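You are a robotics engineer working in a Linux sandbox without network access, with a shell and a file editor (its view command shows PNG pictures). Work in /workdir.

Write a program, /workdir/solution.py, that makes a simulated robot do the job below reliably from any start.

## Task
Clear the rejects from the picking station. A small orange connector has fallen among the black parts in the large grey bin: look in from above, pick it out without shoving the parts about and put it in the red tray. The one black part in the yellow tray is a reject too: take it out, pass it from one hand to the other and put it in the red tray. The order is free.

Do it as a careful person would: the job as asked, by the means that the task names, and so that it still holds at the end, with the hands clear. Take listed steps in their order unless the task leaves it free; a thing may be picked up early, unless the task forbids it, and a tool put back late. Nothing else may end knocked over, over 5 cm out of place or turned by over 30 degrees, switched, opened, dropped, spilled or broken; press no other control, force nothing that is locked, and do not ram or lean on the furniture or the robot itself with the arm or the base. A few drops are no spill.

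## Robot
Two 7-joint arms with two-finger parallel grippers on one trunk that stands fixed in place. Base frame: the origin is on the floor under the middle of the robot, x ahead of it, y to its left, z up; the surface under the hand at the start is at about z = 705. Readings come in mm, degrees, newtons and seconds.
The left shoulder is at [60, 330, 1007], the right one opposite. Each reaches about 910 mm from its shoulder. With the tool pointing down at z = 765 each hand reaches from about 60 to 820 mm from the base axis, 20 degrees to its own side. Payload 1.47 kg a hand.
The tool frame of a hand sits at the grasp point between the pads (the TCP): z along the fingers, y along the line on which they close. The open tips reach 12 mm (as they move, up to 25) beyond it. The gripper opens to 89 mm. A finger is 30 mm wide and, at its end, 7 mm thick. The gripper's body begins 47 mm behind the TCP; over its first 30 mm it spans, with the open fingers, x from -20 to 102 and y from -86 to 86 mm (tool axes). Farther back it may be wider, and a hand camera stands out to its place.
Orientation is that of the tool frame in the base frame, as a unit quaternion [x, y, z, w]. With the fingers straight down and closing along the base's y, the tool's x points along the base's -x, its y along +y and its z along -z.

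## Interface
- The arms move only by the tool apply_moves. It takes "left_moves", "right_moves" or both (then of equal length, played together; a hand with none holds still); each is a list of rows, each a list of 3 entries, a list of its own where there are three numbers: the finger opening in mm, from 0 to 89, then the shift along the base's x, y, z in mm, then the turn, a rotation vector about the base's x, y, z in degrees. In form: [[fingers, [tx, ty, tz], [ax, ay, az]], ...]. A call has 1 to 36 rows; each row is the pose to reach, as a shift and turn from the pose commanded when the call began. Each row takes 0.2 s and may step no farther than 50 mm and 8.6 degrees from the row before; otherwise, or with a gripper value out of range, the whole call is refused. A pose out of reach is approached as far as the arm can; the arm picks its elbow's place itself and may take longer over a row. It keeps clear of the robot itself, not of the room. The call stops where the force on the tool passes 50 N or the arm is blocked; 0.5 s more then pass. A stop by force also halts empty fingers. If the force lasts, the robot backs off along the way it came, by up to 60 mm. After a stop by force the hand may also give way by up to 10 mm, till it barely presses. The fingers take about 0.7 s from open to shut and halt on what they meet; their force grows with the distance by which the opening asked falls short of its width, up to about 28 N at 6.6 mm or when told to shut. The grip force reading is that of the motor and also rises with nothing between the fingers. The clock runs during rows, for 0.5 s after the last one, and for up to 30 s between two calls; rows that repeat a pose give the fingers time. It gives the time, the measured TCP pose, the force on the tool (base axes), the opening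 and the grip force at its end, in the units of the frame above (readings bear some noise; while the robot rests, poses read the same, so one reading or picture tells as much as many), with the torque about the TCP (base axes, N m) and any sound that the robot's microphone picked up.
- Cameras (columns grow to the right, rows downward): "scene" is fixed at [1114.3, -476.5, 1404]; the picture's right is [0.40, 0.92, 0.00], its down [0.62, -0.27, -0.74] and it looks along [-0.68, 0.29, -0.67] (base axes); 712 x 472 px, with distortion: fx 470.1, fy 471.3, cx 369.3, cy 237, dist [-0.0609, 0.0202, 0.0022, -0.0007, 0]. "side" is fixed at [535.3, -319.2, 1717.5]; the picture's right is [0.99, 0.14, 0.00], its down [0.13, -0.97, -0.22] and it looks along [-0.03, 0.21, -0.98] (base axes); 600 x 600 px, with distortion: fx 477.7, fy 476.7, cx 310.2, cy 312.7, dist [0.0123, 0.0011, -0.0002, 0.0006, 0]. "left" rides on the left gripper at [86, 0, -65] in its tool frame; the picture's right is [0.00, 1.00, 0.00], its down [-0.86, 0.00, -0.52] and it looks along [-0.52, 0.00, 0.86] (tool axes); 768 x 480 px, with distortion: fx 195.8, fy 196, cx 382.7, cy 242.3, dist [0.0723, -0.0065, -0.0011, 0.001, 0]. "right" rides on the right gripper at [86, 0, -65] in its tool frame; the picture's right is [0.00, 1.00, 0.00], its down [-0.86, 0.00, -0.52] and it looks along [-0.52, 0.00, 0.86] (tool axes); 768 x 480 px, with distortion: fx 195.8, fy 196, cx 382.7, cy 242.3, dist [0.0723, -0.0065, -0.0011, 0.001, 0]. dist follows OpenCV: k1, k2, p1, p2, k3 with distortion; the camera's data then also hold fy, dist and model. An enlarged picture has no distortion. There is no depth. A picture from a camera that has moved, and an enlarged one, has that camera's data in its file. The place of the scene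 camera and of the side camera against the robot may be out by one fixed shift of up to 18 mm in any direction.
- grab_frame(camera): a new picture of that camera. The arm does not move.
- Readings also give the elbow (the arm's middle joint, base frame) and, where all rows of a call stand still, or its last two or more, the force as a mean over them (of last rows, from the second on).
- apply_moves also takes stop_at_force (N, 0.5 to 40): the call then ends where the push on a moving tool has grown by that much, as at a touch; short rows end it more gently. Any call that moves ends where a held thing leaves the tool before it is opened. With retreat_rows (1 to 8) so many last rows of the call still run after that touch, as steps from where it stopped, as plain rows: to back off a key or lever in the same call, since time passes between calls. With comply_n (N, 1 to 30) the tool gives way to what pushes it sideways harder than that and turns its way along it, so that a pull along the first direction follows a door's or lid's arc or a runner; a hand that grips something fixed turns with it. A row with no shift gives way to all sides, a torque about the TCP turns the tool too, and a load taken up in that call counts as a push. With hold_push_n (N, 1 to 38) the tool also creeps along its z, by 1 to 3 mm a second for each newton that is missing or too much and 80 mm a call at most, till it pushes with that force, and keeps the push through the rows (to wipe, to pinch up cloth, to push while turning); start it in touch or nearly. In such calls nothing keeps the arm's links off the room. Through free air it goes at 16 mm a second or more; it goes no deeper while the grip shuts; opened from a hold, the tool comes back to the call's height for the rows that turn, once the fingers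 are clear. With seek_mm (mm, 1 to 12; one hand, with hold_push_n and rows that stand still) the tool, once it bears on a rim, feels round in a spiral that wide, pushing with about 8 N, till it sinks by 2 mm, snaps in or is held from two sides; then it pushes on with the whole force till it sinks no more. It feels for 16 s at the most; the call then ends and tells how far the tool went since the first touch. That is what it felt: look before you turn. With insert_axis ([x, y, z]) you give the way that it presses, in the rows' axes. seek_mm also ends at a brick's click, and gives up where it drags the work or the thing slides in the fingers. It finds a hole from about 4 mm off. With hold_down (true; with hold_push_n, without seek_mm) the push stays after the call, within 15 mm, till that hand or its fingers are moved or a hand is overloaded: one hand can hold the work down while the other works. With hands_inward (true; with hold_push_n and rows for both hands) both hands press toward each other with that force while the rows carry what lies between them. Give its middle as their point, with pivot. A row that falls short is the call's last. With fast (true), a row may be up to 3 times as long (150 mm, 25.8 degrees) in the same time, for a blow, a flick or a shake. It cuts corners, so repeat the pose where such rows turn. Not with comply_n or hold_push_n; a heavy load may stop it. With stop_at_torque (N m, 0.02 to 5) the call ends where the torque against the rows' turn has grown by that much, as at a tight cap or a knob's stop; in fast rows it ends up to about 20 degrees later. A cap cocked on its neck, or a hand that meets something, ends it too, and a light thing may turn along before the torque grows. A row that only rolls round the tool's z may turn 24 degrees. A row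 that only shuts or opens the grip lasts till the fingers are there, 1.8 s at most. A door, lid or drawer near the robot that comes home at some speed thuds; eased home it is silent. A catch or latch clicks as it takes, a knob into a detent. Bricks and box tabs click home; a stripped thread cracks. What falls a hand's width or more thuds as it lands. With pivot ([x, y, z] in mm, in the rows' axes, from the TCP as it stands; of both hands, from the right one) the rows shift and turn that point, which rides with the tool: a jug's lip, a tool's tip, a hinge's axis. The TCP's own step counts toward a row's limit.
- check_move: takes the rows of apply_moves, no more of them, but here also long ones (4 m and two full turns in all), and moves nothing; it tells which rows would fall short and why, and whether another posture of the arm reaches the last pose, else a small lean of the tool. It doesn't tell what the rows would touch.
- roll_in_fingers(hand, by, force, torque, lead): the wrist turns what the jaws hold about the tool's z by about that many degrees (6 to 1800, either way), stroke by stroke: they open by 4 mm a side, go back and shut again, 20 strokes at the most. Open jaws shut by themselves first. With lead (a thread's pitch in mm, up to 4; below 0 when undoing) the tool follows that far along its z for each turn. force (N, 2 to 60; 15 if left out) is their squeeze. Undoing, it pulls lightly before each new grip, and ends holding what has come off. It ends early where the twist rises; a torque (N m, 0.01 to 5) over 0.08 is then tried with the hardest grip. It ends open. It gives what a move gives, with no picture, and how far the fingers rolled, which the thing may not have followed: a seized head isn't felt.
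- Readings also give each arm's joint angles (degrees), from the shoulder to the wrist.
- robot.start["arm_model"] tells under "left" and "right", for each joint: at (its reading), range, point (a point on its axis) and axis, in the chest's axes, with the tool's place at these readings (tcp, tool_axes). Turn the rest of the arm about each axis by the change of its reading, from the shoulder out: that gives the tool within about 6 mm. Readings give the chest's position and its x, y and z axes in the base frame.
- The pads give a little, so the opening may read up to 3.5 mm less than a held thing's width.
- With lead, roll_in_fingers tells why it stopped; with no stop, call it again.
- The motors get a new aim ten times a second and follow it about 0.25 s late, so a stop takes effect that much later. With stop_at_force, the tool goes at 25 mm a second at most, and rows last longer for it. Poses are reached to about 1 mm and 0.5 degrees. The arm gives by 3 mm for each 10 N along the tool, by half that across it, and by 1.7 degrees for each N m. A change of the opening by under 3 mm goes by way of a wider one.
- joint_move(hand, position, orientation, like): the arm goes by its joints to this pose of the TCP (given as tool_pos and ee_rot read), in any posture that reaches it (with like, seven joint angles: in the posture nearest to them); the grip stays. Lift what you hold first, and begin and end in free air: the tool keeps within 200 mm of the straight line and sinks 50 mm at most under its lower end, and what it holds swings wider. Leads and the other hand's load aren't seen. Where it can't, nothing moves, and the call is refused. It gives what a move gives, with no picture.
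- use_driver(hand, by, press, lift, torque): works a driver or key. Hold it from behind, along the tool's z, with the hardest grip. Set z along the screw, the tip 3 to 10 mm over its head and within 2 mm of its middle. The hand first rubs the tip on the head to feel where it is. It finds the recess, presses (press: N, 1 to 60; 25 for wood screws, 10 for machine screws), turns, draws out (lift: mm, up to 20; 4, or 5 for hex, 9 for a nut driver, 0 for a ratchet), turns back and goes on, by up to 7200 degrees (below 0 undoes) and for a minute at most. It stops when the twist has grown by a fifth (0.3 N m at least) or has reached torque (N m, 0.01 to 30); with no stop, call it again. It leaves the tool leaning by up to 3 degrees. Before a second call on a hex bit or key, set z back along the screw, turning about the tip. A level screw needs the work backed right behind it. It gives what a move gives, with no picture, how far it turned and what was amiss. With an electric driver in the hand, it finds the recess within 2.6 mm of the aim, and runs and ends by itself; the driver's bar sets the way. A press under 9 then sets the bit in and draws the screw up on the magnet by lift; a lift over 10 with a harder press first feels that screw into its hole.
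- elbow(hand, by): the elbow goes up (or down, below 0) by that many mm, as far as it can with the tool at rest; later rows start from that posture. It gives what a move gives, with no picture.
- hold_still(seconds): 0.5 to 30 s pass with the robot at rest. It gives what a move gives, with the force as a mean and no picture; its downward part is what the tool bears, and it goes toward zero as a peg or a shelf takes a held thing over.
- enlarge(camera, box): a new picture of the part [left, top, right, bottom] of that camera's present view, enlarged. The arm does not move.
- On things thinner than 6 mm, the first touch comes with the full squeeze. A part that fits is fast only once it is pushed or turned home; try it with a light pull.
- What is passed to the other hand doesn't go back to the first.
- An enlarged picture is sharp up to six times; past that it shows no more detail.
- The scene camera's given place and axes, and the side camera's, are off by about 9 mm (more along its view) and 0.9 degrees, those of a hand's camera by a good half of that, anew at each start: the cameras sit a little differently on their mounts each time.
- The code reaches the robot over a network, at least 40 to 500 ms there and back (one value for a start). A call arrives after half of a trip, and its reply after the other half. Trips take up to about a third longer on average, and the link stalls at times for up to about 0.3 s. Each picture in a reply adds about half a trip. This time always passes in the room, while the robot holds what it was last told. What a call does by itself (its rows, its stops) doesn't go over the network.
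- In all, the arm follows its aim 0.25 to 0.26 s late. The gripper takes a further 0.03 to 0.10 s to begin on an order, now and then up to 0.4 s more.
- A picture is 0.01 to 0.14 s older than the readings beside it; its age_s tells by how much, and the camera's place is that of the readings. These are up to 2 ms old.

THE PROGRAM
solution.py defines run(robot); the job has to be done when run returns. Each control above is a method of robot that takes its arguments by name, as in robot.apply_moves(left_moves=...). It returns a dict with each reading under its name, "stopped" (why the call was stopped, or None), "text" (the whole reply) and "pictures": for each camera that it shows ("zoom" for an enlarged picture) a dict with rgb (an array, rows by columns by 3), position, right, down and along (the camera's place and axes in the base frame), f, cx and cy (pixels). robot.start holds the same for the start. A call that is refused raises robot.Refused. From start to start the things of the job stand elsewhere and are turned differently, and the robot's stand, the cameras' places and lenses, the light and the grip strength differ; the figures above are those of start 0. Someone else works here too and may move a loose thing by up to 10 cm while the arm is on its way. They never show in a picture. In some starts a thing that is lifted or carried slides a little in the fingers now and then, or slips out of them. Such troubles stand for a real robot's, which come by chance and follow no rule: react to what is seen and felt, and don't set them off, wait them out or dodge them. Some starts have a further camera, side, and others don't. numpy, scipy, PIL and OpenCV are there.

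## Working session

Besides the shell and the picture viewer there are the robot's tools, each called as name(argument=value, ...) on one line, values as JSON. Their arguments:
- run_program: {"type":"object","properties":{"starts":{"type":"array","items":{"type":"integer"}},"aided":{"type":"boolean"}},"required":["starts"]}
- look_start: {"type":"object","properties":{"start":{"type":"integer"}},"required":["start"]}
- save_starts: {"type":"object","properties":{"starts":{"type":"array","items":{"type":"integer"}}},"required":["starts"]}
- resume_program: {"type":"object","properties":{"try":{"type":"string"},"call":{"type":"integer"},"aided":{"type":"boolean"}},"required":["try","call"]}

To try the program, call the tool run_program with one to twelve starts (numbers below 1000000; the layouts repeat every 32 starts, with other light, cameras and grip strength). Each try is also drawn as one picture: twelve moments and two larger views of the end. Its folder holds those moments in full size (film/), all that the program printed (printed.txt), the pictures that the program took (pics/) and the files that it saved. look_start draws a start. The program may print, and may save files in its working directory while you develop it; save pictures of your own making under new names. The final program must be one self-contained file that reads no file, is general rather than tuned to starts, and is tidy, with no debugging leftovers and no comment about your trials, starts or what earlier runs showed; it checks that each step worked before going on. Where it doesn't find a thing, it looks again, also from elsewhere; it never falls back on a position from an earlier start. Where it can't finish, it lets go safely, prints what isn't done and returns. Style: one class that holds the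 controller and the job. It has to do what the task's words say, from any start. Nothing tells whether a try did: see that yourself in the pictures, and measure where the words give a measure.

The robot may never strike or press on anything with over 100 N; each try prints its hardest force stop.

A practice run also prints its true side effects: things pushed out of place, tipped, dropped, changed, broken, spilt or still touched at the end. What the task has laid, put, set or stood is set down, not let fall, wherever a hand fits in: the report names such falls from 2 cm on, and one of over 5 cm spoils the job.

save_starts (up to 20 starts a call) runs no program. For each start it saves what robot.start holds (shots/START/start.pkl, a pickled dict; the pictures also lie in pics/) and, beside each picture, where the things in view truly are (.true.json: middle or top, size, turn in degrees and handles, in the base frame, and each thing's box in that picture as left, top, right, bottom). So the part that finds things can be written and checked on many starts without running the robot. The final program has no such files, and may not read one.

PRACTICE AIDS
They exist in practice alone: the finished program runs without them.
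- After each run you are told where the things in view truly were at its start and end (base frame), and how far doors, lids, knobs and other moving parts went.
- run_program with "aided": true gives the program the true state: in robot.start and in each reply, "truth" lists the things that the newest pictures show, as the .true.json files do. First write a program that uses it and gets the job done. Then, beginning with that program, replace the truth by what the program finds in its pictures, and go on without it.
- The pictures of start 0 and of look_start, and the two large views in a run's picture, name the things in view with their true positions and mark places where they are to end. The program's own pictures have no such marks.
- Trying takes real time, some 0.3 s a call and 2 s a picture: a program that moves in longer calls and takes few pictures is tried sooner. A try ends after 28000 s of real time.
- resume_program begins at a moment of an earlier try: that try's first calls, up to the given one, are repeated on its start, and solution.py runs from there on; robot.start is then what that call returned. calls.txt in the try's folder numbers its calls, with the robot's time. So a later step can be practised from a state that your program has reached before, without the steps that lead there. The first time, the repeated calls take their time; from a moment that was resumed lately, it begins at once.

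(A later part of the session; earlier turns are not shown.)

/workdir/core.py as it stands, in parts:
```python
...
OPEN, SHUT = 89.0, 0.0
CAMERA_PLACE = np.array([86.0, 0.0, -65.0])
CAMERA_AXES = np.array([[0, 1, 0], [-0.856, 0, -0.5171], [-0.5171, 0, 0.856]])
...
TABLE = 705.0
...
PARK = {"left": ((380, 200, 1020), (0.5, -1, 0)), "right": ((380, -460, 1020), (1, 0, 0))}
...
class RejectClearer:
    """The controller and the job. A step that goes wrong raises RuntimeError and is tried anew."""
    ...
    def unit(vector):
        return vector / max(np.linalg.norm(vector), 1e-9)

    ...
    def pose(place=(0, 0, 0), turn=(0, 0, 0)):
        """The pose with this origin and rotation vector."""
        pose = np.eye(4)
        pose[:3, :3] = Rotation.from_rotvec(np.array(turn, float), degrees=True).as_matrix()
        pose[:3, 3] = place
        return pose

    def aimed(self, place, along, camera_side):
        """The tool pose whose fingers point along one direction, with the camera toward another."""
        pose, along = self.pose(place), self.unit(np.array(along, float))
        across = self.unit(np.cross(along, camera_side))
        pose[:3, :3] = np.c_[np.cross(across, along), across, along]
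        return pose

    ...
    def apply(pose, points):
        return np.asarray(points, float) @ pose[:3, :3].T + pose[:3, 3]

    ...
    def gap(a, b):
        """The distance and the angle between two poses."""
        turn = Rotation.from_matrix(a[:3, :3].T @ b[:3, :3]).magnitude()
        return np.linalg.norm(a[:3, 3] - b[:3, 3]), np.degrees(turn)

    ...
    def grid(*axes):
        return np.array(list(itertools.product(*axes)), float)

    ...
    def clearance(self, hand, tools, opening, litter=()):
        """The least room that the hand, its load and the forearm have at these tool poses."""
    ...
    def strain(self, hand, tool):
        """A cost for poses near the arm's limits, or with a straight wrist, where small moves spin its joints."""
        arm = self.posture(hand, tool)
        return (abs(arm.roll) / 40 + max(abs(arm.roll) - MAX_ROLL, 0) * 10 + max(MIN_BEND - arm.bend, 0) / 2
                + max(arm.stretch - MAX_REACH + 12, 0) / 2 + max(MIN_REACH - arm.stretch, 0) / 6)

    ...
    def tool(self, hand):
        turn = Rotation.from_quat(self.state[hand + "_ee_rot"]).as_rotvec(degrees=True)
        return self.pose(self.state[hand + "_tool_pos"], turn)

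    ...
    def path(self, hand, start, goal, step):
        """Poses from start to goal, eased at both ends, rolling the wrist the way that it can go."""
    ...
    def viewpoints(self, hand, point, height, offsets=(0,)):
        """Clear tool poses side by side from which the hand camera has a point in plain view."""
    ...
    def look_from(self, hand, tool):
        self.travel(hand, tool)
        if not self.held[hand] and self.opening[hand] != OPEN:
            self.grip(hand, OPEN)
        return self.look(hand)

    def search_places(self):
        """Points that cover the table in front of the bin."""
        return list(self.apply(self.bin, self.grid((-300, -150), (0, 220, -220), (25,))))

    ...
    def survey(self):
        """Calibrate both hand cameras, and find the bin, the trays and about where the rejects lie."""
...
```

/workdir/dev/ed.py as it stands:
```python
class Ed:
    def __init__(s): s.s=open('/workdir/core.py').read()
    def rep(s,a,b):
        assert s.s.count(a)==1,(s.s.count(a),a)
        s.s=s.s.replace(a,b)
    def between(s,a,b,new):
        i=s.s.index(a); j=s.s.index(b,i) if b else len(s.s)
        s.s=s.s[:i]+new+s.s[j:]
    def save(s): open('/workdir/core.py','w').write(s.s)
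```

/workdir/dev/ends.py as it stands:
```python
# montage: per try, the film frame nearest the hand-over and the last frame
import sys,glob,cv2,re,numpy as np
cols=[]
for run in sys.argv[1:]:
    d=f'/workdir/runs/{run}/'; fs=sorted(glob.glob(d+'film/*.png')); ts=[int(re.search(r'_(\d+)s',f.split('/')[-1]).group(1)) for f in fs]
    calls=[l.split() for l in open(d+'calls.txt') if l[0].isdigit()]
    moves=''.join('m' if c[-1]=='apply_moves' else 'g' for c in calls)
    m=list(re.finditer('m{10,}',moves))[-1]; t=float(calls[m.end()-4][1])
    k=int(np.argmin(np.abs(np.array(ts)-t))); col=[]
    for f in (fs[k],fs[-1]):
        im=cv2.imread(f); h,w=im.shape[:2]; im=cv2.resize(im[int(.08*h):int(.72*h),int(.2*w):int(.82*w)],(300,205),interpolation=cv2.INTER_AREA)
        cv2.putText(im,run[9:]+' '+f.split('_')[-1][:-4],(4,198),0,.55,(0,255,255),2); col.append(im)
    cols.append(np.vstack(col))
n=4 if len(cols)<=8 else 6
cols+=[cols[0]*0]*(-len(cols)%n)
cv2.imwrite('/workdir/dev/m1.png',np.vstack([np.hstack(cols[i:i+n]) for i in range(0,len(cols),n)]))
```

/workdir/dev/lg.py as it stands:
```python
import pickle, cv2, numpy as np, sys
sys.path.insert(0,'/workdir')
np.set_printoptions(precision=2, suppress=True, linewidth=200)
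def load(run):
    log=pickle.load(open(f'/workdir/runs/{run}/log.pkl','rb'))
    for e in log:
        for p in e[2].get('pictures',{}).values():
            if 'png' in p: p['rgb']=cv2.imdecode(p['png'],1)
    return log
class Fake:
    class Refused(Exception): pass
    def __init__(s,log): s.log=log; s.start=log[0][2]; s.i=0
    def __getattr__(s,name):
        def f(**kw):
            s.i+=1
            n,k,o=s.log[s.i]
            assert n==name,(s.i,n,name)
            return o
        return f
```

View /workdir/dev/m1.png

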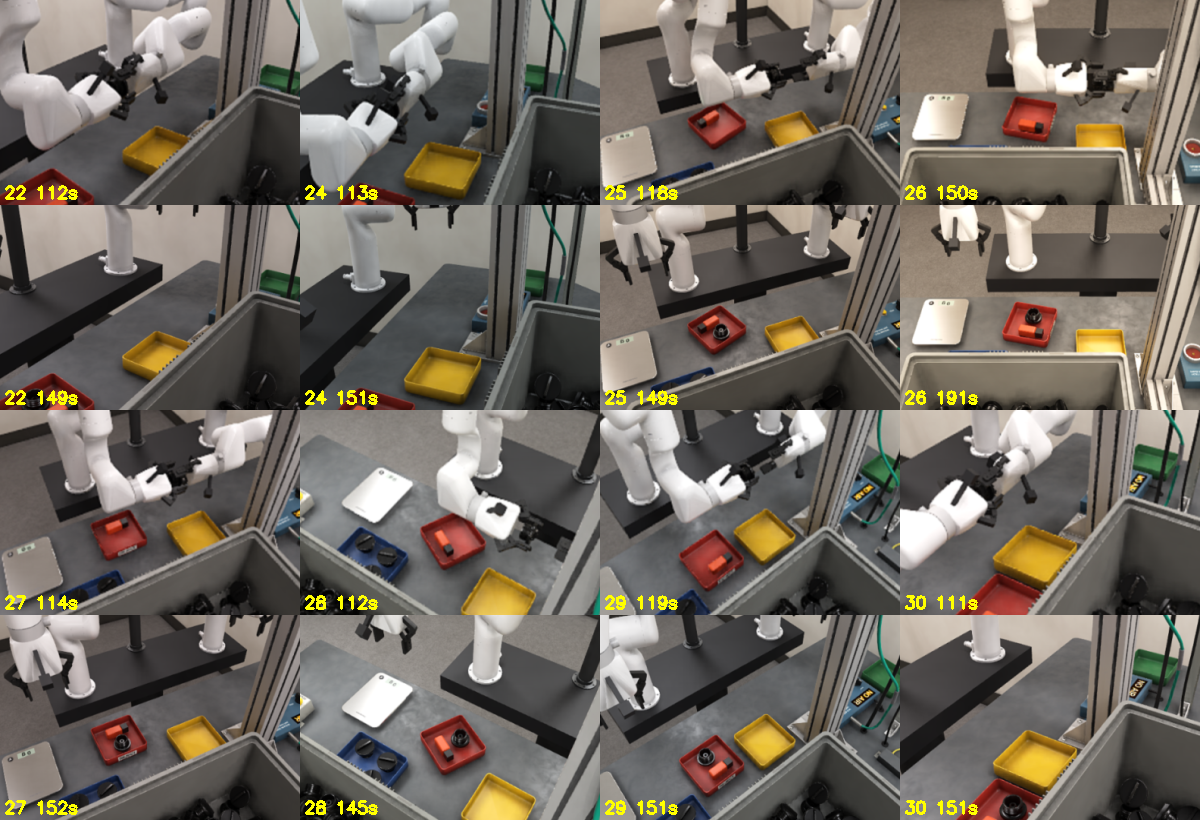

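run_program(starts=[20001,31235,47108,58022,66663,70409,81931,90125,123471,250000,512020,777791])

```text
start 20001: the program ran to its end; ended at 148 s after 64 calls; force stops 0; side effects: none; picture: runs/015_start20001/film.png
truly, at the start (base frame, mm): orange connector middle [864.0, -245.0, 817.0], turned 49.0 degrees; red tray middle [519.0, -219.0, 722.0], turned 5.0 degrees; cracked plastic part middle [500.0, -40.0, 729.0], turned -90.0 degrees; yellow tray middle [500.0, -40.0, 722.0], turned -90.0 degrees; yellow test button middle [535.0, 335.0, 752.0], slid to -0.0 (shut 0.0, open 4.0); black plastic part middle [552.0, -398.0, 729.0], turned -70.0 degrees; black plastic part middle [550.0, -490.0, 729.0], turned -20.0 degrees; black plastic part middle [626.0, -400.0, 729.0], turned 30.0 degrees; blue tray middle [590.0, -445.0, 722.0], turned -90.0 degrees; black plastic part middle [767.0, -57.0, 765.0], turned -100.0 degrees; tester air valve middle [539.0, 420.0, 758.0], turned to 0.0 degrees (shut 0.0, open 90.0)
truly, at the end (base frame, mm): orange connector middle [527.0, -181.0, 724.0], turned -168.0 degrees; red tray middle [519.0, -219.0, 722.0], turned 5.0 degrees; cracked plastic part middle [499.0, -239.0, 729.0], turned 10.0 degrees; parts scale middle [360.0, -601.0, 714.0], turned -90.0 degrees; yellow test button middle [535.0, 335.0, 752.0], slid to -0.0 (shut 0.0, open 4.0); black plastic part middle [550.0, -490.0, 729.0], turned -20.0 degrees; black plastic part middle [552.0, -398.0, 729.0], turned -70.0 degrees; parts scale tare button middle [274.0, -656.0, 724.0], slid to -0.0 (shut 0.0, open 2.0); blue tray middle [590.0, -445.0, 722.0], turned -90.0 degrees; tester air valve middle [539.0, 420.0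, 758.0], turned to 0.0 degrees (shut 0.0, open 90.0); black plastic part middle [626.0, -400.0, 729.0], turned 30.0 degrees; yellow tray middle [500.0, -40.0, 722.0], turned -90.0 degrees
truly, parts that move: yellow test button slides from 0 (shut) to 4 (open) mm: -0 at the start, -0 to -0 on the way, -0 at the end; tester air valve turns from 0 (shut) to 90 (open) degrees: 0 at the start, 0 to 0 on the way, 0 at the end; parts scale tare button slides from 0 (shut) to 2 (open) mm: -0 at the start, -0 to -0 on the way, -0 at the end
The connector lies in the red tray.
The part lies in the red tray.

start 31235: the program ran to its end; ended at 172 s after 64 calls; force stops 0; side effects: none; picture: runs/015_start31235/film.png
truly, at the start (base frame, mm): orange connector middle [864.0, -245.0, 817.0], turned 49.0 degrees; red tray middle [397.0, -320.0, 722.0], turned -2.0 degrees; cracked plastic part middle [500.0, -40.0, 729.0], turned -90.0 degrees; black plastic part middle [552.0, -398.0, 729.0], turned -70.0 degrees; yellow tray middle [500.0, -40.0, 722.0], turned -90.0 degrees; black plastic part middle [550.0, -490.0, 729.0], turned -20.0 degrees; black plastic part middle [626.0, -400.0, 729.0], turned 30.0 degrees; blue tray middle [590.0, -445.0, 722.0], turned -90.0 degrees; parts scale middle [360.0, -601.0, 714.0], turned -90.0 degrees; black plastic part middle [767.0, -57.0, 765.0], turned -100.0 degrees; black plastic part middle [744.0, -372.0, 750.0], turned -93.0 degrees; black plastic part middle [770.0, -277.0, 783.0], turned 126.0 degrees; black plastic part middle [756.0, -426.0, 771.0], turned -130.0 degrees; black plastic part middle [749.0, -298.0, 744.0], turned 59.0 degrees; black plastic part middle [751.0, -177.0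, 766.0], turned 17.0 degrees; yellow test button middle [535.0, 335.0, 752.0], slid to -0.0 (shut 0.0, open 4.0)
truly, at the end (base frame, mm): orange connector middle [360.0, -308.0, 724.0], turned -87.0 degrees; red tray middle [397.0, -321.0, 722.0], turned -2.0 degrees; cracked plastic part middle [425.0, -324.0, 729.0], turned -42.0 degrees; parts scale middle [360.0, -601.0, 714.0], turned -90.0 degrees; black plastic part middle [550.0, -490.0, 729.0], turned -20.0 degrees; yellow test button middle [535.0, 335.0, 752.0], slid to -0.0 (shut 0.0, open 4.0); black plastic part middle [552.0, -398.0, 729.0], turned -70.0 degrees; parts scale tare button middle [274.0, -656.0, 724.0], slid to -0.0 (shut 0.0, open 2.0); blue tray middle [590.0, -445.0, 722.0], turned -90.0 degrees; tester air valve middle [539.0, 420.0, 758.0], turned to 0.0 degrees (shut 0.0, open 90.0); black plastic part middle [626.0, -400.0, 729.0], turned 30.0 degrees; yellow tray middle [500.0, -40.0, 722.0], turned -90.0 degrees
truly, parts that move: yellow test button slides from 0 (shut) to 4 (open) mm: -0 at the start, -0 to -0 on the way, -0 at the end; tester air valve turns from 0 (shut) to 90 (open) degrees: 0 at the start, 0 to 0 on the way, 0 at the end; parts scale tare button slides from 0 (shut) to 2 (open) mm: -0 at the start, -0 to -0 on the way, -0 at the end
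The connector lies in the red tray.
The part lies in the red tray.

start 47108: the program ran to its end; ended at 153 s after 64 calls; force stops 0; side effects: none; picture: runs/015_start47108/film.png
truly, at the start (base frame, mm): orange connector middle [864.0, -195.0, 817.0], turned 49.0 degrees; red tray middle [402.0, -254.0, 722.0], turned 174.0 degrees; cracked plastic part middle [500.0, 10.0, 729.0], turned -90.0 degrees; yellow tray middle [500.0, 10.0, 722.0], turned -90.0 degrees; black plastic part middle [767.0, -7.0, 765.0], turned -100.0 degrees; black plastic part middle [552.0, -348.0, 729.0], turned -70.0 degrees; black plastic part middle [751.0, -127.0, 766.0], turned 17.0 degrees; yellow test button middle [535.0, 385.0, 752.0], slid to -0.0 (shut 0.0, open 4.0); black plastic part middle [775.0, -42.0, 731.0], turned 18.0 degrees; black plastic part middle [550.0, -440.0, 729.0], turned -20.0 degrees; black plastic part middle [808.0, -76.0, 753.0], turned -42.0 degrees; black plastic part middle [626.0, -350.0, 729.0], turned 30.0 degrees; black plastic part middle [750.0, -166.0, 742.0], turned -165.0 degrees; blue tray middle [590.0, -395.0, 722.0], turned -90.0 degrees; black plastic part middle [795.0, -121.0, 731.0], turned -160.0 degrees
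truly, at the end (base frame, mm): orange connector middle [437.0, -248.0, 724.0], turned -100.0 degrees; red tray middle [402.0, -254.0, 722.0], turned 174.0 degrees; cracked plastic part middle [370.0, -251.0, 729.0], turned -35.0 degrees; parts scale middle [360.0, -551.0, 714.0], turned -90.0 degrees; black plastic part middle [550.0, -440.0, 729.0], turned -20.0 degrees; parts scale tare button middle [274.0, -606.0, 724.0], slid to -0.0 (shut 0.0, open 2.0); black plastic part middle [552.0, -348.0, 729.0], turned -70.0 degrees; yellow test button middle [535.0, 385.0, 752.0], slid to -0.0 (shut 0.0, open 4.0); blue tray middle [590.0, -395.0, 722.0], turned -90.0 degrees; yellow tray middle [500.0, 10.0, 722.0], turned -90.0 degrees; black plastic part middle [626.0, -350.0, 729.0], turned 30.0 degrees; tester air valve middle [539.0, 470.0, 758.0], turned to 0.0 degrees (shut 0.0, open 90.0); red power switch middle [550.0, -757.0, 770.0], turned to 90.0 degrees (shut 0.0, open 90.0)
truly, parts that move: yellow test button slides from 0 (shut) to 4 (open) mm: -0 at the start, -0 to -0 on the way, -0 at the end; tester air valve turns from 0 (shut) to 90 (open) degrees: 0 at the start, 0 to 0 on the way, 0 at the end; parts scale tare button slides from 0 (shut) to 2 (open) mm: -0 at the start, -0 to -0 on the way, -0 at the end; red power switch turns from 0 (shut) to 90 (open) degrees: 90 at the start, 90 to 90 on the way, 90 at the end
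The connector lies in the red tray.
The part lies in the red tray.

start 58022: the program ran to its end; ended at 163 s after 73 calls; force stops 0; side effects: none; picture: runs/015_start58022/film.png
truly, at the start (base frame, mm): orange connector middle [864.0, -194.0, 817.0], turned 49.0 degrees; red tray middle [449.0, -182.0, 722.0], turned -79.0 degrees; cracked plastic part middle [500.0, 10.0, 729.0], turned -90.0 degrees; yellow tray middle [500.0, 10.0, 722.0], turned -90.0 degrees; black plastic part middle [552.0, -348.0, 729.0], turned -70.0 degrees; black plastic part middle [626.0, -350.0, 729.0], turned 30.0 degrees; black plastic part middle [550.0, -440.0, 729.0], turned -20.0 degrees; blue tray middle [590.0, -395.0, 722.0], turned -90.0 degrees; black plastic part middle [756.0, -376.0, 771.0], turned -130.0 degrees; black plastic part middle [745.0, -322.0, 750.0], turned -93.0 degrees; black plastic part middle [770.0, -227.0, 783.0], turned 126.0 degrees; black plastic part middle [786.0, -325.0, 774.0], turned 128.0 degrees; black plastic part middle [749.0, -248.0, 744.0], turned 59.0 degrees; black plastic part middle [757.0, -371.0, 731.0], turned 51.0 degrees; black plastic part middle [797.0, -412.0, 777.0], turned 116.0 degrees; black plastic part middle [793.0, -190.0, 784.0], turned -30.0 degrees
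truly, at the end (base frame, mm): orange connector middle [415.0, -180.0, 724.0], turned -74.0 degrees; red tray middle [450.0, -182.0, 722.0], turned -79.0 degrees; cracked plastic part middle [476.0, -179.0, 729.0], turned -14.0 degrees; parts scale middle [360.0, -551.0, 714.0], turned -90.0 degrees; black plastic part middle [550.0, -440.0, 729.0], turned -20.0 degrees; parts scale tare button middle [274.0, -606.0, 724.0], slid to -0.0 (shut 0.0, open 2.0); black plastic part middle [552.0, -348.0, 729.0], turned -70.0 degrees; yellow test button middle [535.0, 385.0, 752.0], slid to -0.0 (shut 0.0, open 4.0); blue tray middle [590.0, -395.0, 722.0], turned -90.0 degrees; yellow tray middle [500.0, 10.0, 722.0], turned -90.0 degrees; black plastic part middle [626.0, -350.0, 729.0], turned 30.0 degrees; tester air valve middle [538.0, 470.0, 758.0], turned to 0.0 degrees (shut 0.0, open 90.0); red power switch middle [550.0, -756.0, 770.0], turned to 90.0 degrees (shut 0.0, open 90.0)
truly, parts that move: yellow test button slides from 0 (shut) to 4 (open) mm: -0 at the start, -0 to -0 on the way, -0 at the end; tester air valve turns from 0 (shut) to 90 (open) degrees: 0 at the start, 0 to 0 on the way, 0 at the end; parts scale tare button slides from 0 (shut) to 2 (open) mm: -0 at the start, -0 to -0 on the way, -0 at the end; red power switch turns from 0 (shut) to 90 (open) degrees: 90 at the start, 90 to 90 on the way, 90 at the end
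Trouble: the part has moved.
The connector lies in the red tray.
The part lies in the red tray.

start 66663: the program ran to its end; ended at 158 s after 64 calls; force stops 0; side effects: none; picture: runs/015_start66663/film.png
truly, at the start (base frame, mm): orange connector middle [864.0, -245.0, 817.0], turned 49.0 degrees; red tray middle [562.0, -238.0, 722.0], turned 8.0 degrees; cracked plastic part middle [500.0, -40.0, 729.0], turned -90.0 degrees; yellow tray middle [500.0, -40.0, 722.0], turned -90.0 degrees; yellow test button middle [535.0, 335.0, 752.0], slid to -0.0 (shut 0.0, open 4.0); black plastic part middle [767.0, -57.0, 765.0], turned -100.0 degrees; black plastic part middle [552.0, -398.0, 729.0], turned -70.0 degrees; tester air valve middle [539.0, 420.0, 758.0], turned to 0.0 degrees (shut 0.0, open 90.0); black plastic part middle [751.0, -177.0, 766.0], turned 17.0 degrees; black plastic part middle [775.0, -92.0, 731.0], turned 18.0 degrees; black plastic part middle [626.0, -400.0, 729.0], turned 30.0 degrees; black plastic part middle [550.0, -490.0, 729.0], turned -20.0 degrees
truly, at the end (base frame, mm): orange connector middle [576.0, -272.0, 724.0], turned -175.0 degrees; red tray middle [562.0, -238.0, 722.0], turned 8.0 degrees; cracked plastic part middle [553.0, -202.0, 729.0], turned 58.0 degrees; parts scale middle [360.0, -601.0, 714.0], turned -90.0 degrees; black plastic part middle [550.0, -490.0, 729.0], turned -20.0 degrees; yellow test button middle [535.0, 335.0, 752.0], slid to -0.0 (shut 0.0, open 4.0); black plastic part middle [552.0, -398.0, 729.0], turned -70.0 degrees; parts scale tare button middle [274.0, -656.0, 724.0], slid to -0.0 (shut 0.0, open 2.0); blue tray middle [590.0, -445.0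, 722.0], turned -90.0 degrees; tester air valve middle [539.0, 420.0, 758.0], turned to 0.0 degrees (shut 0.0, open 90.0); black plastic part middle [626.0, -400.0, 729.0], turned 30.0 degrees; yellow tray middle [500.0, -40.0, 722.0], turned -90.0 degrees
truly, parts that move: yellow test button slides from 0 (shut) to 4 (open) mm: -0 at the start, -0 to -0 on the way, -0 at the end; tester air valve turns from 0 (shut) to 90 (open) degrees: 0 at the start, 0 to 0 on the way, 0 at the end; parts scale tare button slides from 0 (shut) to 2 (open) mm: -0 at the start, -0 to -0 on the way, -0 at the end
The connector lies in the red tray.
The part lies in the red tray.

start 70409: the program ran to its end; ended at 236 s after 111 calls; force stops 0; side effects: none; picture: runs/015_start70409/film.png
truly, at the start (base frame, mm): orange connector middle [864.0, -245.0, 817.0], turned 49.0 degrees; red tray middle [573.0, -229.0, 722.0], turned -84.0 degrees; cracked plastic part middle [500.0, -40.0, 729.0], turned -90.0 degrees; black plastic part middle [552.0, -398.0, 729.0], turned -70.0 degrees; yellow tray middle [500.0, -40.0, 722.0], turned -90.0 degrees; black plastic part middle [550.0, -490.0, 729.0], turned -20.0 degrees; yellow test button middle [535.0, 335.0, 752.0], slid to -0.0 (shut 0.0, open 4.0); black plastic part middle [626.0, -400.0, 729.0], turned 30.0 degrees; blue tray middle [590.0, -445.0, 722.0], turned -90.0 degrees; parts scale middle [360.0, -601.0, 714.0], turned -90.0 degrees; tester air valve middle [539.0, 420.0, 758.0], turned to 0.0 degrees (shut 0.0, open 90.0); black plastic part middle [744.0, -372.0, 750.0], turned -93.0 degrees
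truly, at the end (base frame, mm): orange connector middle [580.0, -192.0, 724.0], turned -169.0 degrees; red tray middle [573.0, -229.0, 722.0], turned -84.0 degrees; cracked plastic part middle [576.0, -259.0, 729.0], turned 57.0 degrees; parts scale middle [360.0, -601.0, 714.0], turned -90.0 degrees; black plastic part middle [550.0, -490.0, 729.0], turned -20.0 degrees; yellow test button middle [535.0, 335.0, 752.0], slid to -0.0 (shut 0.0, open 4.0); black plastic part middle [552.0, -398.0, 729.0], turned -70.0 degrees; parts scale tare button middle [274.0, -656.0, 724.0], slid to -0.0 (shut 0.0, open 2.0); blue tray middle [590.0, -445.0, 722.0], turned -90.0 degrees; tester air valve middle [539.0, 420.0, 758.0], turned to 0.0 degrees (shut 0.0, open 90.0); black plastic part middle [626.0, -400.0, 729.0], turned 30.0 degrees; yellow tray middle [502.0, -40.0, 722.0], turned -90.0 degrees
truly, parts that move: yellow test button slides from 0 (shut) to 4 (open) mm: -0 at the start, -0 to -0 on the way, -0 at the end; tester air valve turns from 0 (shut) to 90 (open) degrees: 0 at the start, 0 to 0 on the way, 0 at the end; parts scale tare button slides from 0 (shut) to 2 (open) mm: -0 at the start, -0 to -0 on the way, -0 at the end
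Trouble: the part has moved.
Trouble: the left hand missed the part.
Trouble: the left hand has no room to grip the part.
The connector lies in the red tray.
The part lies in the red tray.

start 81931: the program ran to its end; ended at 222 s after 91 calls; force stops 0; side effects: none; picture: runs/015_start81931/film.png
truly, at the start (base frame, mm): orange connector middle [864.0, -245.0, 817.0], turned 49.0 degrees; red tray middle [318.0, -278.0, 722.0], turned -177.0 degrees; cracked plastic part middle [500.0, -40.0, 729.0], turned -90.0 degrees; black plastic part middle [552.0, -398.0, 729.0], turned -70.0 degrees; black plastic part middle [550.0, -490.0, 729.0], turned -20.0 degrees; black plastic part middle [626.0, -400.0, 729.0], turned 30.0 degrees; blue tray middle [590.0, -445.0, 722.0], turned -90.0 degrees; parts scale middle [360.0, -601.0, 714.0], turned -90.0 degrees; yellow tray middle [500.0, -40.0, 722.0], turned -90.0 degrees; black plastic part middle [756.0, -426.0, 771.0], turned -130.0 degrees; black plastic part middle [744.0, -372.0, 750.0], turned -93.0 degrees; black plastic part middle [786.0, -375.0, 774.0], turned 128.0 degrees; black plastic part middle [750.0, -513.0, 743.0], turned -66.0 degrees; black plastic part middle [797.0, -462.0, 777.0], turned 116.0 degrees; black plastic part middle [757.0, -421.0, 731.0], turned 51.0 degrees; black plastic part middle [770.0, -277.0, 783.0], turned 126.0 degrees
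truly, at the end (base frame, mm): orange connector middle [284.0, -292.0, 724.0], turned 89.0 degrees; red tray middle [319.0, -278.0, 722.0], turned -177.0 degrees; cracked plastic part middle [348.0, -278.0, 729.0], turned -34.0 degrees; black plastic part middle [550.0, -490.0, 729.0], turned -20.0 degrees; parts scale middle [360.0, -601.0, 714.0], turned -90.0 degrees; yellow test button middle [535.0, 335.0, 752.0], slid to -0.0 (shut 0.0, open 4.0); black plastic part middle [552.0, -398.0, 729.0], turned -70.0 degrees; blue tray middle [590.0, -445.0, 722.0], turned -90.0 degrees; parts scale tare button middle [274.0, -656.0, 724.0], slid to -0.0 (shut 0.0, open 2.0); tester air valve middle [539.0, 420.0, 758.0], turned to 0.0 degrees (shut 0.0, open 90.0); black plastic part middle [626.0, -400.0, 729.0], turned 30.0 degrees; yellow tray middle [500.0, -40.0, 722.0], turned -90.0 degrees
truly, parts that move: yellow test button slides from 0 (shut) to 4 (open) mm: -0 at the start, -0 to -0 on the way, -0 at the end; tester air valve turns from 0 (shut) to 90 (open) degrees: 0 at the start, 0 to 0 on the way, 0 at the end; parts scale tare button slides from 0 (shut) to 2 (open) mm: -0 at the start, -0 to -0 on the way, -0 at the end
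Trouble: the part has moved.
The connector lies in the red tray.
The part lies in the red tray.

start 90125: the program ran to its end; ended at 143 s after 64 calls; force stops 0; side effects: none; picture: runs/015_start90125/film.png
truly, at the start (base frame, mm): orange connector middle [864.0, -244.0, 817.0], turned 49.0 degrees; red tray middle [390.0, -359.0, 722.0], turned -63.0 degrees; cracked plastic part middle [500.0, -40.0, 729.0], turned -90.0 degrees; black plastic part middle [552.0, -398.0, 729.0], turned -70.0 degrees; black plastic part middle [550.0, -490.0, 729.0], turned -20.0 degrees; black plastic part middle [626.0, -400.0, 729.0], turned 30.0 degrees; blue tray middle [590.0, -445.0, 722.0], turned -90.0 degrees; black plastic part middle [756.0, -426.0, 771.0], turned -130.0 degrees; yellow tray middle [500.0, -40.0, 722.0], turned -90.0 degrees; black plastic part middle [745.0, -372.0, 750.0], turned -93.0 degrees; parts scale middle [360.0, -601.0, 714.0], turned -90.0 degrees; black plastic part middle [786.0, -375.0, 774.0], turned 128.0 degrees; black plastic part middle [770.0, -277.0, 783.0], turned 126.0 degrees; black plastic part middle [751.0, -513.0, 743.0], turned -66.0 degrees; black plastic part middle [797.0, -462.0, 777.0], turned 116.0 degrees; black plastic part middle [785.0, -477.0, 741.0], turned -110.0 degrees
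truly, at the end (base frame, mm): orange connector middle [424.0, -354.0, 724.0], turned 121.0 degrees; red tray middle [390.0, -359.0, 722.0], turned -63.0 degrees; cracked plastic part middle [365.0, -373.0, 729.0], turned -19.0 degrees; parts scale middle [360.0, -601.0, 714.0], turned -90.0 degrees; black plastic part middle [550.0, -490.0, 729.0], turned -20.0 degrees; yellow test button middle [535.0, 335.0, 752.0], slid to -0.0 (shut 0.0, open 4.0); black plastic part middle [552.0, -398.0, 729.0], turned -70.0 degrees; parts scale tare button middle [274.0, -656.0, 724.0], slid to -0.0 (shut 0.0, open 2.0); blue tray middle [590.0, -445.0, 722.0], turned -90.0 degrees; tester air valve middle [538.0, 420.0, 758.0], turned to 0.0 degrees (shut 0.0, open 90.0); black plastic part middle [626.0, -400.0, 729.0], turned 30.0 degrees; yellow tray middle [500.0, -40.0, 722.0], turned -90.0 degrees
truly, parts that move: yellow test button slides from 0 (shut) to 4 (open) mm: -0 at the start, -0 to -0 on the way, -0 at the end; tester air valve turns from 0 (shut) to 90 (open) degrees: 0 at the start, 0 to 0 on the way, 0 at the end; parts scale tare button slides from 0 (shut) to 2 (open) mm: -0 at the start, -0 to -0 on the way, -0 at the end
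The connector lies in the red tray.
The part lies in the red tray.

start 123471: the program ran to its end; ended at 154 s after 64 calls; force stops 0; side effects: none; picture: runs/015_start123471/film.png
truly, at the start (base frame, mm): orange connector middle [864.0, -195.0, 817.0], turned 49.0 degrees; red tray middle [394.0, -316.0, 722.0], turned 102.0 degrees; cracked plastic part middle [500.0, 10.0, 729.0], turned -90.0 degrees; yellow tray middle [500.0, 10.0, 722.0], turned -90.0 degrees; black plastic part middle [552.0, -348.0, 729.0], turned -70.0 degrees; black plastic part middle [550.0, -440.0, 729.0], turned -20.0 degrees; black plastic part middle [626.0, -350.0, 729.0], turned 30.0 degrees; blue tray middle [590.0, -395.0, 722.0], turned -90.0 degrees; parts scale middle [360.0, -551.0, 714.0], turned -90.0 degrees
truly, at the end (base frame, mm): orange connector middle [362.0, -340.0, 724.0], turned 98.0 degrees; red tray middle [394.0, -316.0, 722.0], turned 102.0 degrees; cracked plastic part middle [423.0, -311.0, 729.0], turned -15.0 degrees; parts scale middle [360.0, -551.0, 714.0], turned -90.0 degrees; black plastic part middle [550.0, -440.0, 729.0], turned -20.0 degrees; parts scale tare button middle [274.0, -606.0, 724.0], slid to -0.0 (shut 0.0, open 2.0); black plastic part middle [552.0, -348.0, 729.0], turned -70.0 degrees; yellow test button middle [535.0, 385.0, 752.0], slid to -0.0 (shut 0.0, open 4.0); blue tray middle [590.0, -395.0, 722.0], turned -90.0 degrees; yellow tray middle [500.0, 10.0, 722.0], turned -90.0 degrees; black plastic part middle [626.0, -350.0, 729.0], turned 30.0 degrees; tester air valve middle [539.0, 470.0, 758.0], turned to 0.0 degrees (shut 0.0, open 90.0); red power switch middle [550.0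, -757.0, 770.0], turned to 90.0 degrees (shut 0.0, open 90.0)
truly, parts that move: yellow test button slides from 0 (shut) to 4 (open) mm: -0 at the start, -0 to -0 on the way, -0 at the end; tester air valve turns from 0 (shut) to 90 (open) degrees: 0 at the start, 0 to 0 on the way, 0 at the end; parts scale tare button slides from 0 (shut) to 2 (open) mm: -0 at the start, -0 to -0 on the way, -0 at the end; red power switch turns from 0 (shut) to 90 (open) degrees: 90 at the start, 90 to 90 on the way, 90 at the end
The connector lies in the red tray.
The part lies in the red tray.

start 250000: the program ran to its end; ended at 163 s after 64 calls; force stops 0; side effects: none; picture: runs/015_start250000/film.png
truly, at the start (base frame, mm): orange connector middle [864.0, -295.0, 817.0], turned 49.0 degrees; red tray middle [386.0, -324.0, 722.0], turned 94.0 degrees; cracked plastic part middle [500.0, -90.0, 729.0], turned -90.0 degrees; yellow tray middle [500.0, -90.0, 722.0], turned -90.0 degrees; black plastic part middle [552.0, -448.0, 729.0], turned -70.0 degrees; black plastic part middle [550.0, -540.0, 729.0], turned -20.0 degrees; black plastic part middle [626.0, -450.0, 729.0], turned 30.0 degrees; blue tray middle [590.0, -495.0, 722.0], turned -90.0 degrees; black plastic part middle [767.0, -107.0, 765.0], turned -100.0 degrees; yellow test button middle [535.0, 285.0, 752.0], slid to -0.0 (shut 0.0, open 4.0); black plastic part middle [751.0, -227.0, 766.0], turned 17.0 degrees; parts scale middle [360.0, -651.0, 714.0], turned -90.0 degrees; black plastic part middle [770.0, -327.0, 783.0], turned 126.0 degrees; black plastic part middle [744.0, -422.0, 750.0], turned -93.0 degrees
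truly, at the end (base frame, mm): orange connector middle [348.0, -339.0, 724.0], turned 87.0 degrees; red tray middle [386.0, -324.0, 722.0], turned 94.0 degrees; cracked plastic part middle [412.0, -322.0, 729.0], turned -36.0 degrees; yellow test button middle [535.0, 285.0, 752.0], slid to -0.0 (shut 0.0, open 4.0); black plastic part middle [552.0, -448.0, 729.0], turned -70.0 degrees; black plastic part middle [550.0, -540.0, 729.0], turned -20.0 degrees; tester air valve middle [538.0, 370.0, 758.0], turned to 0.0 degrees (shut 0.0, open 90.0); parts scale middle [360.0, -651.0, 714.0], turned -90.0 degrees; blue tray middle [590.0, -495.0, 722.0], turned -90.0 degrees; black plastic part middle [626.0, -450.0, 729.0], turned 30.0 degrees; parts scale tare button middle [274.0, -706.0, 724.0], slid to -0.0 (shut 0.0, open 2.0); yellow tray middle [500.0, -90.0, 722.0], turned -90.0 degrees
truly, parts that move: yellow test button slides from 0 (shut) to 4 (open) mm: -0 at the start, -0 to -0 on the way, -0 at the end; tester air valve turns from 0 (shut) to 90 (open) degrees: 0 at the start, 0 to 0 on the way, 0 at the end; parts scale tare button slides from 0 (shut) to 2 (open) mm: -0 at the start, -0 to -0 on the way, -0 at the end
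The connector lies in the red tray.
The part lies in the red tray.

start 512020: the program ran to its end; ended at 155 s after 64 calls; force stops 0; side effects: none; picture: runs/015_start512020/film.png
truly, at the start (base frame, mm): orange connector middle [864.0, -294.0, 817.0], turned 49.0 degrees; red tray middle [327.0, -335.0, 722.0], turned -18.0 degrees; cracked plastic part middle [500.0, -90.0, 729.0], turned -90.0 degrees; black plastic part middle [552.0, -448.0, 729.0], turned -70.0 degrees; black plastic part middle [550.0, -540.0, 729.0], turned -20.0 degrees; parts scale middle [360.0, -651.0, 714.0], turned -90.0 degrees; yellow tray middle [500.0, -90.0, 722.0], turned -90.0 degrees; blue tray middle [590.0, -495.0, 722.0], turned -90.0 degrees; black plastic part middle [626.0, -450.0, 729.0], turned 30.0 degrees; parts scale tare button middle [274.0, -706.0, 724.0], slid to -0.0 (shut 0.0, open 2.0); yellow test button middle [535.0, 285.0, 752.0], slid to -0.0 (shut 0.0, open 4.0)
truly, at the end (base frame, mm): orange connector middle [291.0, -335.0, 724.0], turned 67.0 degrees; red tray middle [330.0, -334.0, 722.0], turned -18.0 degrees; cracked plastic part middle [356.0, -343.0, 729.0], turned -58.0 degrees; yellow test button middle [535.0, 285.0, 752.0], slid to -0.0 (shut 0.0, open 4.0); black plastic part middle [552.0, -448.0, 729.0], turned -70.0 degrees; black plastic part middle [550.0, -540.0, 729.0], turned -20.0 degrees; tester air valve middle [538.0, 370.0, 758.0], turned to 0.0 degrees (shut 0.0, open 90.0); parts scale middle [360.0, -651.0, 714.0], turned -90.0 degrees; blue tray middle [590.0, -495.0, 722.0], turned -90.0 degrees; black plastic part middle [626.0, -450.0, 729.0], turned 30.0 degrees; parts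 scale tare button middle [274.0, -706.0, 724.0], slid to -0.0 (shut 0.0, open 2.0); yellow tray middle [500.0, -90.0, 722.0], turned -90.0 degrees
truly, parts that move: parts scale tare button slides from 0 (shut) to 2 (open) mm: -0 at the start, -0 to -0 on the way, -0 at the end; yellow test button slides from 0 (shut) to 4 (open) mm: -0 at the start, -0 to -0 on the way, -0 at the end; tester air valve turns from 0 (shut) to 90 (open) degrees: 0 at the start, 0 to 0 on the way, 0 at the end
The connector lies in the red tray.
The part lies in the red tray.

start 777791: the program ran to its end; ended at 150 s after 65 calls; force stops 0; side effects: none; picture: runs/015_start777791/film.png
truly, at the start (base frame, mm): orange connector middle [864.0, -245.0, 817.0], turned 49.0 degrees; red tray middle [540.0, -230.0, 722.0], turned -90.0 degrees; cracked plastic part middle [500.0, -40.0, 729.0], turned -90.0 degrees; yellow tray middle [500.0, -40.0, 722.0], turned -90.0 degrees; black plastic part middle [552.0, -398.0, 729.0], turned -70.0 degrees; black plastic part middle [626.0, -400.0, 729.0], turned 30.0 degrees; black plastic part middle [550.0, -490.0, 729.0], turned -20.0 degrees; blue tray middle [590.0, -445.0, 722.0], turned -90.0 degrees; yellow test button middle [535.0, 335.0, 752.0], slid to -0.0 (shut 0.0, open 4.0); black plastic part middle [770.0, -277.0, 783.0], turned 126.0 degrees; black plastic part middle [744.0, -372.0, 750.0], turned -93.0 degrees; black plastic part middle [749.0, -298.0, 744.0], turned 59.0 degrees; black plastic part middle [756.0, -426.0, 771.0], turned -130.0 degrees; black plastic part middle [767.0, -57.0, 765.0], turned -100.0 degrees; black plastic part middle [751.0, -177.0, 766.0], turned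 17.0 degrees; black plastic part middle [750.0, -216.0, 742.0], turned -165.0 degrees
truly, at the end (base frame, mm): orange connector middle [545.0, -193.0, 724.0], turned -176.0 degrees; red tray middle [540.0, -230.0, 722.0], turned -90.0 degrees; cracked plastic part middle [535.0, -263.0, 729.0], turned 46.0 degrees; parts scale middle [360.0, -601.0, 714.0], turned -90.0 degrees; black plastic part middle [550.0, -490.0, 729.0], turned -20.0 degrees; yellow test button middle [535.0, 335.0, 752.0], slid to -0.0 (shut 0.0, open 4.0); black plastic part middle [552.0, -398.0, 729.0], turned -70.0 degrees; parts scale tare button middle [274.0, -656.0, 724.0], slid to -0.0 (shut 0.0, open 2.0); blue tray middle [590.0, -445.0, 722.0], turned -90.0 degrees; tester air valve middle [539.0, 420.0, 758.0], turned to 0.0 degrees (shut 0.0, open 90.0); black plastic part middle [626.0, -400.0, 729.0], turned 30.0 degrees; yellow tray middle [500.0, -40.0, 722.0], turned -90.0 degrees
truly, parts that move: yellow test button slides from 0 (shut) to 4 (open) mm: -0 at the start, -0 to -0 on the way, -0 at the end; tester air valve turns from 0 (shut) to 90 (open) degrees: 0 at the start, 0 to 0 on the way, 0 at the end; parts scale tare button slides from 0 (shut) to 2 (open) mm: -0 at the start, -0 to -0 on the way, -0 at the end
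The connector lies in the red tray.
The part lies in the red tray.
```

```bash
cd /workdir && python3 - <<'EOF'
import cv2,glob,json,numpy as np
d='/workdir/runs/015_start70409/pics/'
fs=sorted(f for f in glob.glob(d+'*left.png'))[3:]
ims=[]
for f in fs:
    j=json.load(open(f[:-4]+'.json')); print(f.split('/')[-1][:3],np.round(j['position']),np.round(j['along'],2),end=' | ')
    im=cv2.resize(cv2.imread(f)[:380,134:634],(250,190),interpolation=cv2.INTER_AREA); cv2.putText(im,f.split('/')[-1][:3],(4,184),0,.55,(0,255,0),2); ims.append(im)
ims=ims[3:]; ims+=[ims[0]*0]*(-len(ims)%6)
cv2.imwrite('dev/m1.png',np.vstack([np.hstack(ims[i:i+6]) for i in range(0,len(ims),6)]))
EOF
echo; awk '{printf "%s:%s%s ", $1, $2, substr($4,1,1)}' runs/015_start70409/calls.txt | cut -c300-1200; python3 dev/ends.py 015_start70409 >/dev/null 2>&1 --help 2>/dev/null; true
```

```text
047 [ 509. -100.  916.] [-0.45  0.26 -0.86] | 050 [561. -18. 914.] [-0.45  0.26 -0.86] | 052 [536. -55. 915.] [-0.45  0.25 -0.86] | 054 [565. -96. 853.] [-0.4   0.34 -0.85] | 058 [467. -56. 917.] [-0.45  0.26 -0.86] | 060 [516.  31. 914.] [-0.44  0.26 -0.86] | 063 [491. -17. 915.] [-0.45  0.26 -0.85] | 066 [540. -86. 895.] [-0.01  0.52 -0.86] | 076 [464. -63. 914.] [-0.45  0.26 -0.86] | 078 [517.  24. 914.] [-0.45  0.25 -0.86] | 081 [492. -18. 917.] [-0.45  0.25 -0.86] | 083 [473. -62. 916.] [-0.45  0.25 -0.86] | 086 [522.  24. 916.] [-0.45  0.26 -0.85] | 088 [496. -19. 913.] [-0.45  0.26 -0.85] | 091 [547. -88. 890.] [-0.    0.52 -0.86] | 104 [484. -86. 915.] [-0.44  0.26 -0.86] | 106 [538.   0. 914.] [-0.44  0.26 -0.86] | 109 [512. -42. 916.] [-0.45  0.25 -0.86] | 111 [585. -76. 854.] [-0.4   0.33 -0.86] | 
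4a 36:81.5g 37:83.8a 38:83.9g 39:86.1a 40:86.1g 41:88.7a 42:88.8g 43:91.5a 44:92.9a 45:92.9g 46:95.3a 47:95.3g 48:97.5a 49:97.5g 50:104.4a 51:104.4g 52:106.9a 53:110.7a 54:112.1a 55:113.5a 56:116.0a 57:119.2a 58:121.2a 59:121.2g 60:123.6a 61:123.7g 62:125.8a 63:125.9g 64:130.2a 65:130.3g 66:132.6a 67:132.7g 68:134.8a 69:134.8g 70:142.0a 71:142.0g 72:144.4a 73:148.4a 74:150.0a 75:151.8a 76:154.5a 77:156.5a 78:157.9a 79:160.6a 80:163.8a 81:165.5a 82:165.6g 83:168.0a 84:168.0g 85:170.2a 86:170.2g 87:173.0a 88:173.1g 89:175.5a 90:179.5a 91:180.9a 92:183.4a 93:187.6a 94:191.8a 95:196.4a 96:198.2a 97:199.7a 98:202.3a 99:206.9a 100:211.0a 101:211.1g 102:216.6a 103:216.7g 104:219.7a 105:223.9a 106:225.2a 107:228.0a 108:230.1a 109:231.4a 110:231.5g 111:235.8a 
```

```bash
cd /workdir && python3 - <<'EOF'
import cv2,numpy as np
d='/workdir/runs/015_start70409/pics/'
ims=[]
for n in ('058','060','063','066','076','078','081','088','091','109'):
    im=cv2.resize(cv2.imread(d+n+'_left.png')[:380,134:634],(320,243),interpolation=cv2.INTER_AREA); cv2.putText(im,n,(4,236),0,.55,(0,255,0),2); ims.append(im)
cv2.imwrite('dev/m2.png',np.vstack([np.hstack(ims[:5]),np.hstack(ims[5:])]))
EOF
```

```text
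(no output)
```

View /workdir/dev/m2.png

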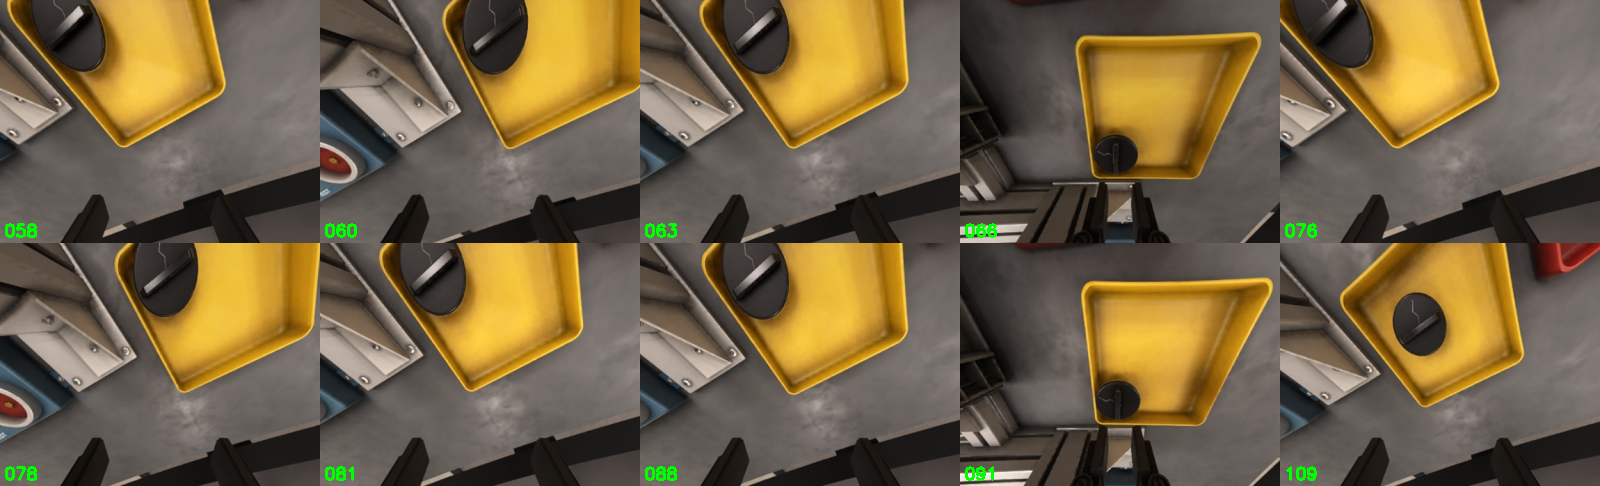

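```bash
cd /workdir && cp core.py dev/core_v6.py && python3 - <<'EOF'
import sys; sys.path.insert(0,'dev')
from ed import Ed
e=Ed()
e.between('''        homeward = self.unit((PARK[hand][0] - point)''','''    def look_from(''','''        homeward = self.unit((PARK[hand][0] - point) * [1, 1, 0])
        shifts = [*self.grid((0, -40, -80, -130), (0, -50, -100), (0,)), 60 * homeward, 130 * homeward]
        options = []
        for yaw, shift in itertools.product(range(-180, 180, 30), shifts):
            frame = self.pose([*point[:2], TABLE + height - 65] + shift, yaw * Z)
            tools = [frame @ self.aimed([-50, offset, 0], -Z, X) for offset in offsets]
            _, down, along = CAMERA_AXES @ (self.apply(np.linalg.inv(tools[0]), point) - CAMERA_PLACE)
            off_centre = max(-down / along - 0.65, down / along - 0.25, 0)
            options.append((max(30 - self.clearance(hand, tools, OPEN), 0) + self.strain(hand, tools[0])
                            + 40 * off_centre + np.linalg.norm(shift) / 15
                            + self.gap(tools[0], self.tool(hand))[1] / 25, tools))
        return min(options, key=lambda item: item[0])[1]

''')
e.save()
EOF
cat > /tmp/b.py <<'EOF'
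import sys,time; sys.path.insert(0,'/workdir/dev')
from lg import *
import core, core_v6
from scipy.spatial.transform import Rotation as Ro
def edge(job,tools,p,r):
    m=0
    for t in tools:
        P=p+r*np.array([[np.cos(a),np.sin(a),0] for a in np.linspace(0,6.28,16)])
        L=(job.apply(np.linalg.inv(t),P)-core.CAMERA_PLACE)@core.CAMERA_AXES.T
        m=max(m,(-L[:,1]/L[:,2]).max()/1.15,np.abs(L[:,0]/L[:,2]).max()/1.7)
    return m
def put(job,hand,t): job.state[hand+'_tool_pos']=t[:3,3]; job.state[hand+'_ee_rot']=Ro.from_matrix(t[:3,:3]).as_quat()
for run in ('013_start107','013_start81','009_start36'):
    log=load(run); J=[]
    for mod in (core_v6,core):
        j=mod.RejectClearer(Fake(log))
        if not J: j.survey()
        else: j.bin,j.trays=J[0].bin,J[0].trays
        put(j,'left',j.aimed(core.PARK['left'][0],-core.Z,core.PARK['left'][1])); put(j,'right',j.aimed([600,-280,1050],[.64,0,-.77],core.X)); J.append(j)
    y=J[0].trays['yellow'][:3,3]; dy=y[1]+40; print(run,round(dy))
    cases=[('left',y+[a,b,28],210,(-50,50,0),32) for a,b in ((0,0),(45,45),(45,0),(0,45),(45,-45),(-45,45),(-45,-45))]
    cases+=[('right',np.array([a,b+dy,705.]),260,(0,),100) for a,b in ((318,-278),(400,-320),(520,-220),(573,-229))]
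    if run=='013_start107': cases+=[('right',p,330,(0,),100) for p in J[0].search_places()]
    for hand,p,h,off,r in cases:
        out=[]
        for j in J:
            t0=time.process_time(); T=j.viewpoints(hand,p,h,off); dt=time.process_time()-t0; t=T[-1]
            out.append(f"d={np.round(t[:2,3]-p[:2])} yaw={np.degrees(np.arctan2(t[1,0],t[0,0])):.0f} room={j.clearance(hand,T,89):.0f} edge={edge(j,T,p,r):.2f}")
        if out[0]!=out[1] or 'edge=1' in out[1]: print('  ',hand,np.round(p[:2]),out[0],' -> ',out[1],f'{dt:.2f}s')
EOF
python3 /tmp/b.py
```

```text
013_start107 3
   left [547.   8.] d=[-155.   43.] yaw=-60 room=49 edge=1.02  ->  d=[-50. -50.] yaw=0 room=35 edge=0.50 0.42s
013_start81 -95
   left [ 501. -135.] d=[-50.   0.] yaw=0 room=41 edge=0.50  ->  d=[-25.  -7.] yaw=-60 room=46 edge=0.32 0.42s
   left [546. -90.] d=[-123.   25.] yaw=-30 room=32 edge=1.07  ->  d=[-50. -50.] yaw=0 room=43 edge=0.50 0.43s
009_start36 54
   left [542.  59.] d=[-155.   43.] yaw=-60 room=48 edge=1.02  ->  d=[-50. -50.] yaw=0 room=39 edge=0.50 0.49s
```

```bash
cd /workdir && cp core.py solution.py && python3 -c "import solution" && awk 'length>120' solution.py | wc -l
```

```text
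0
```

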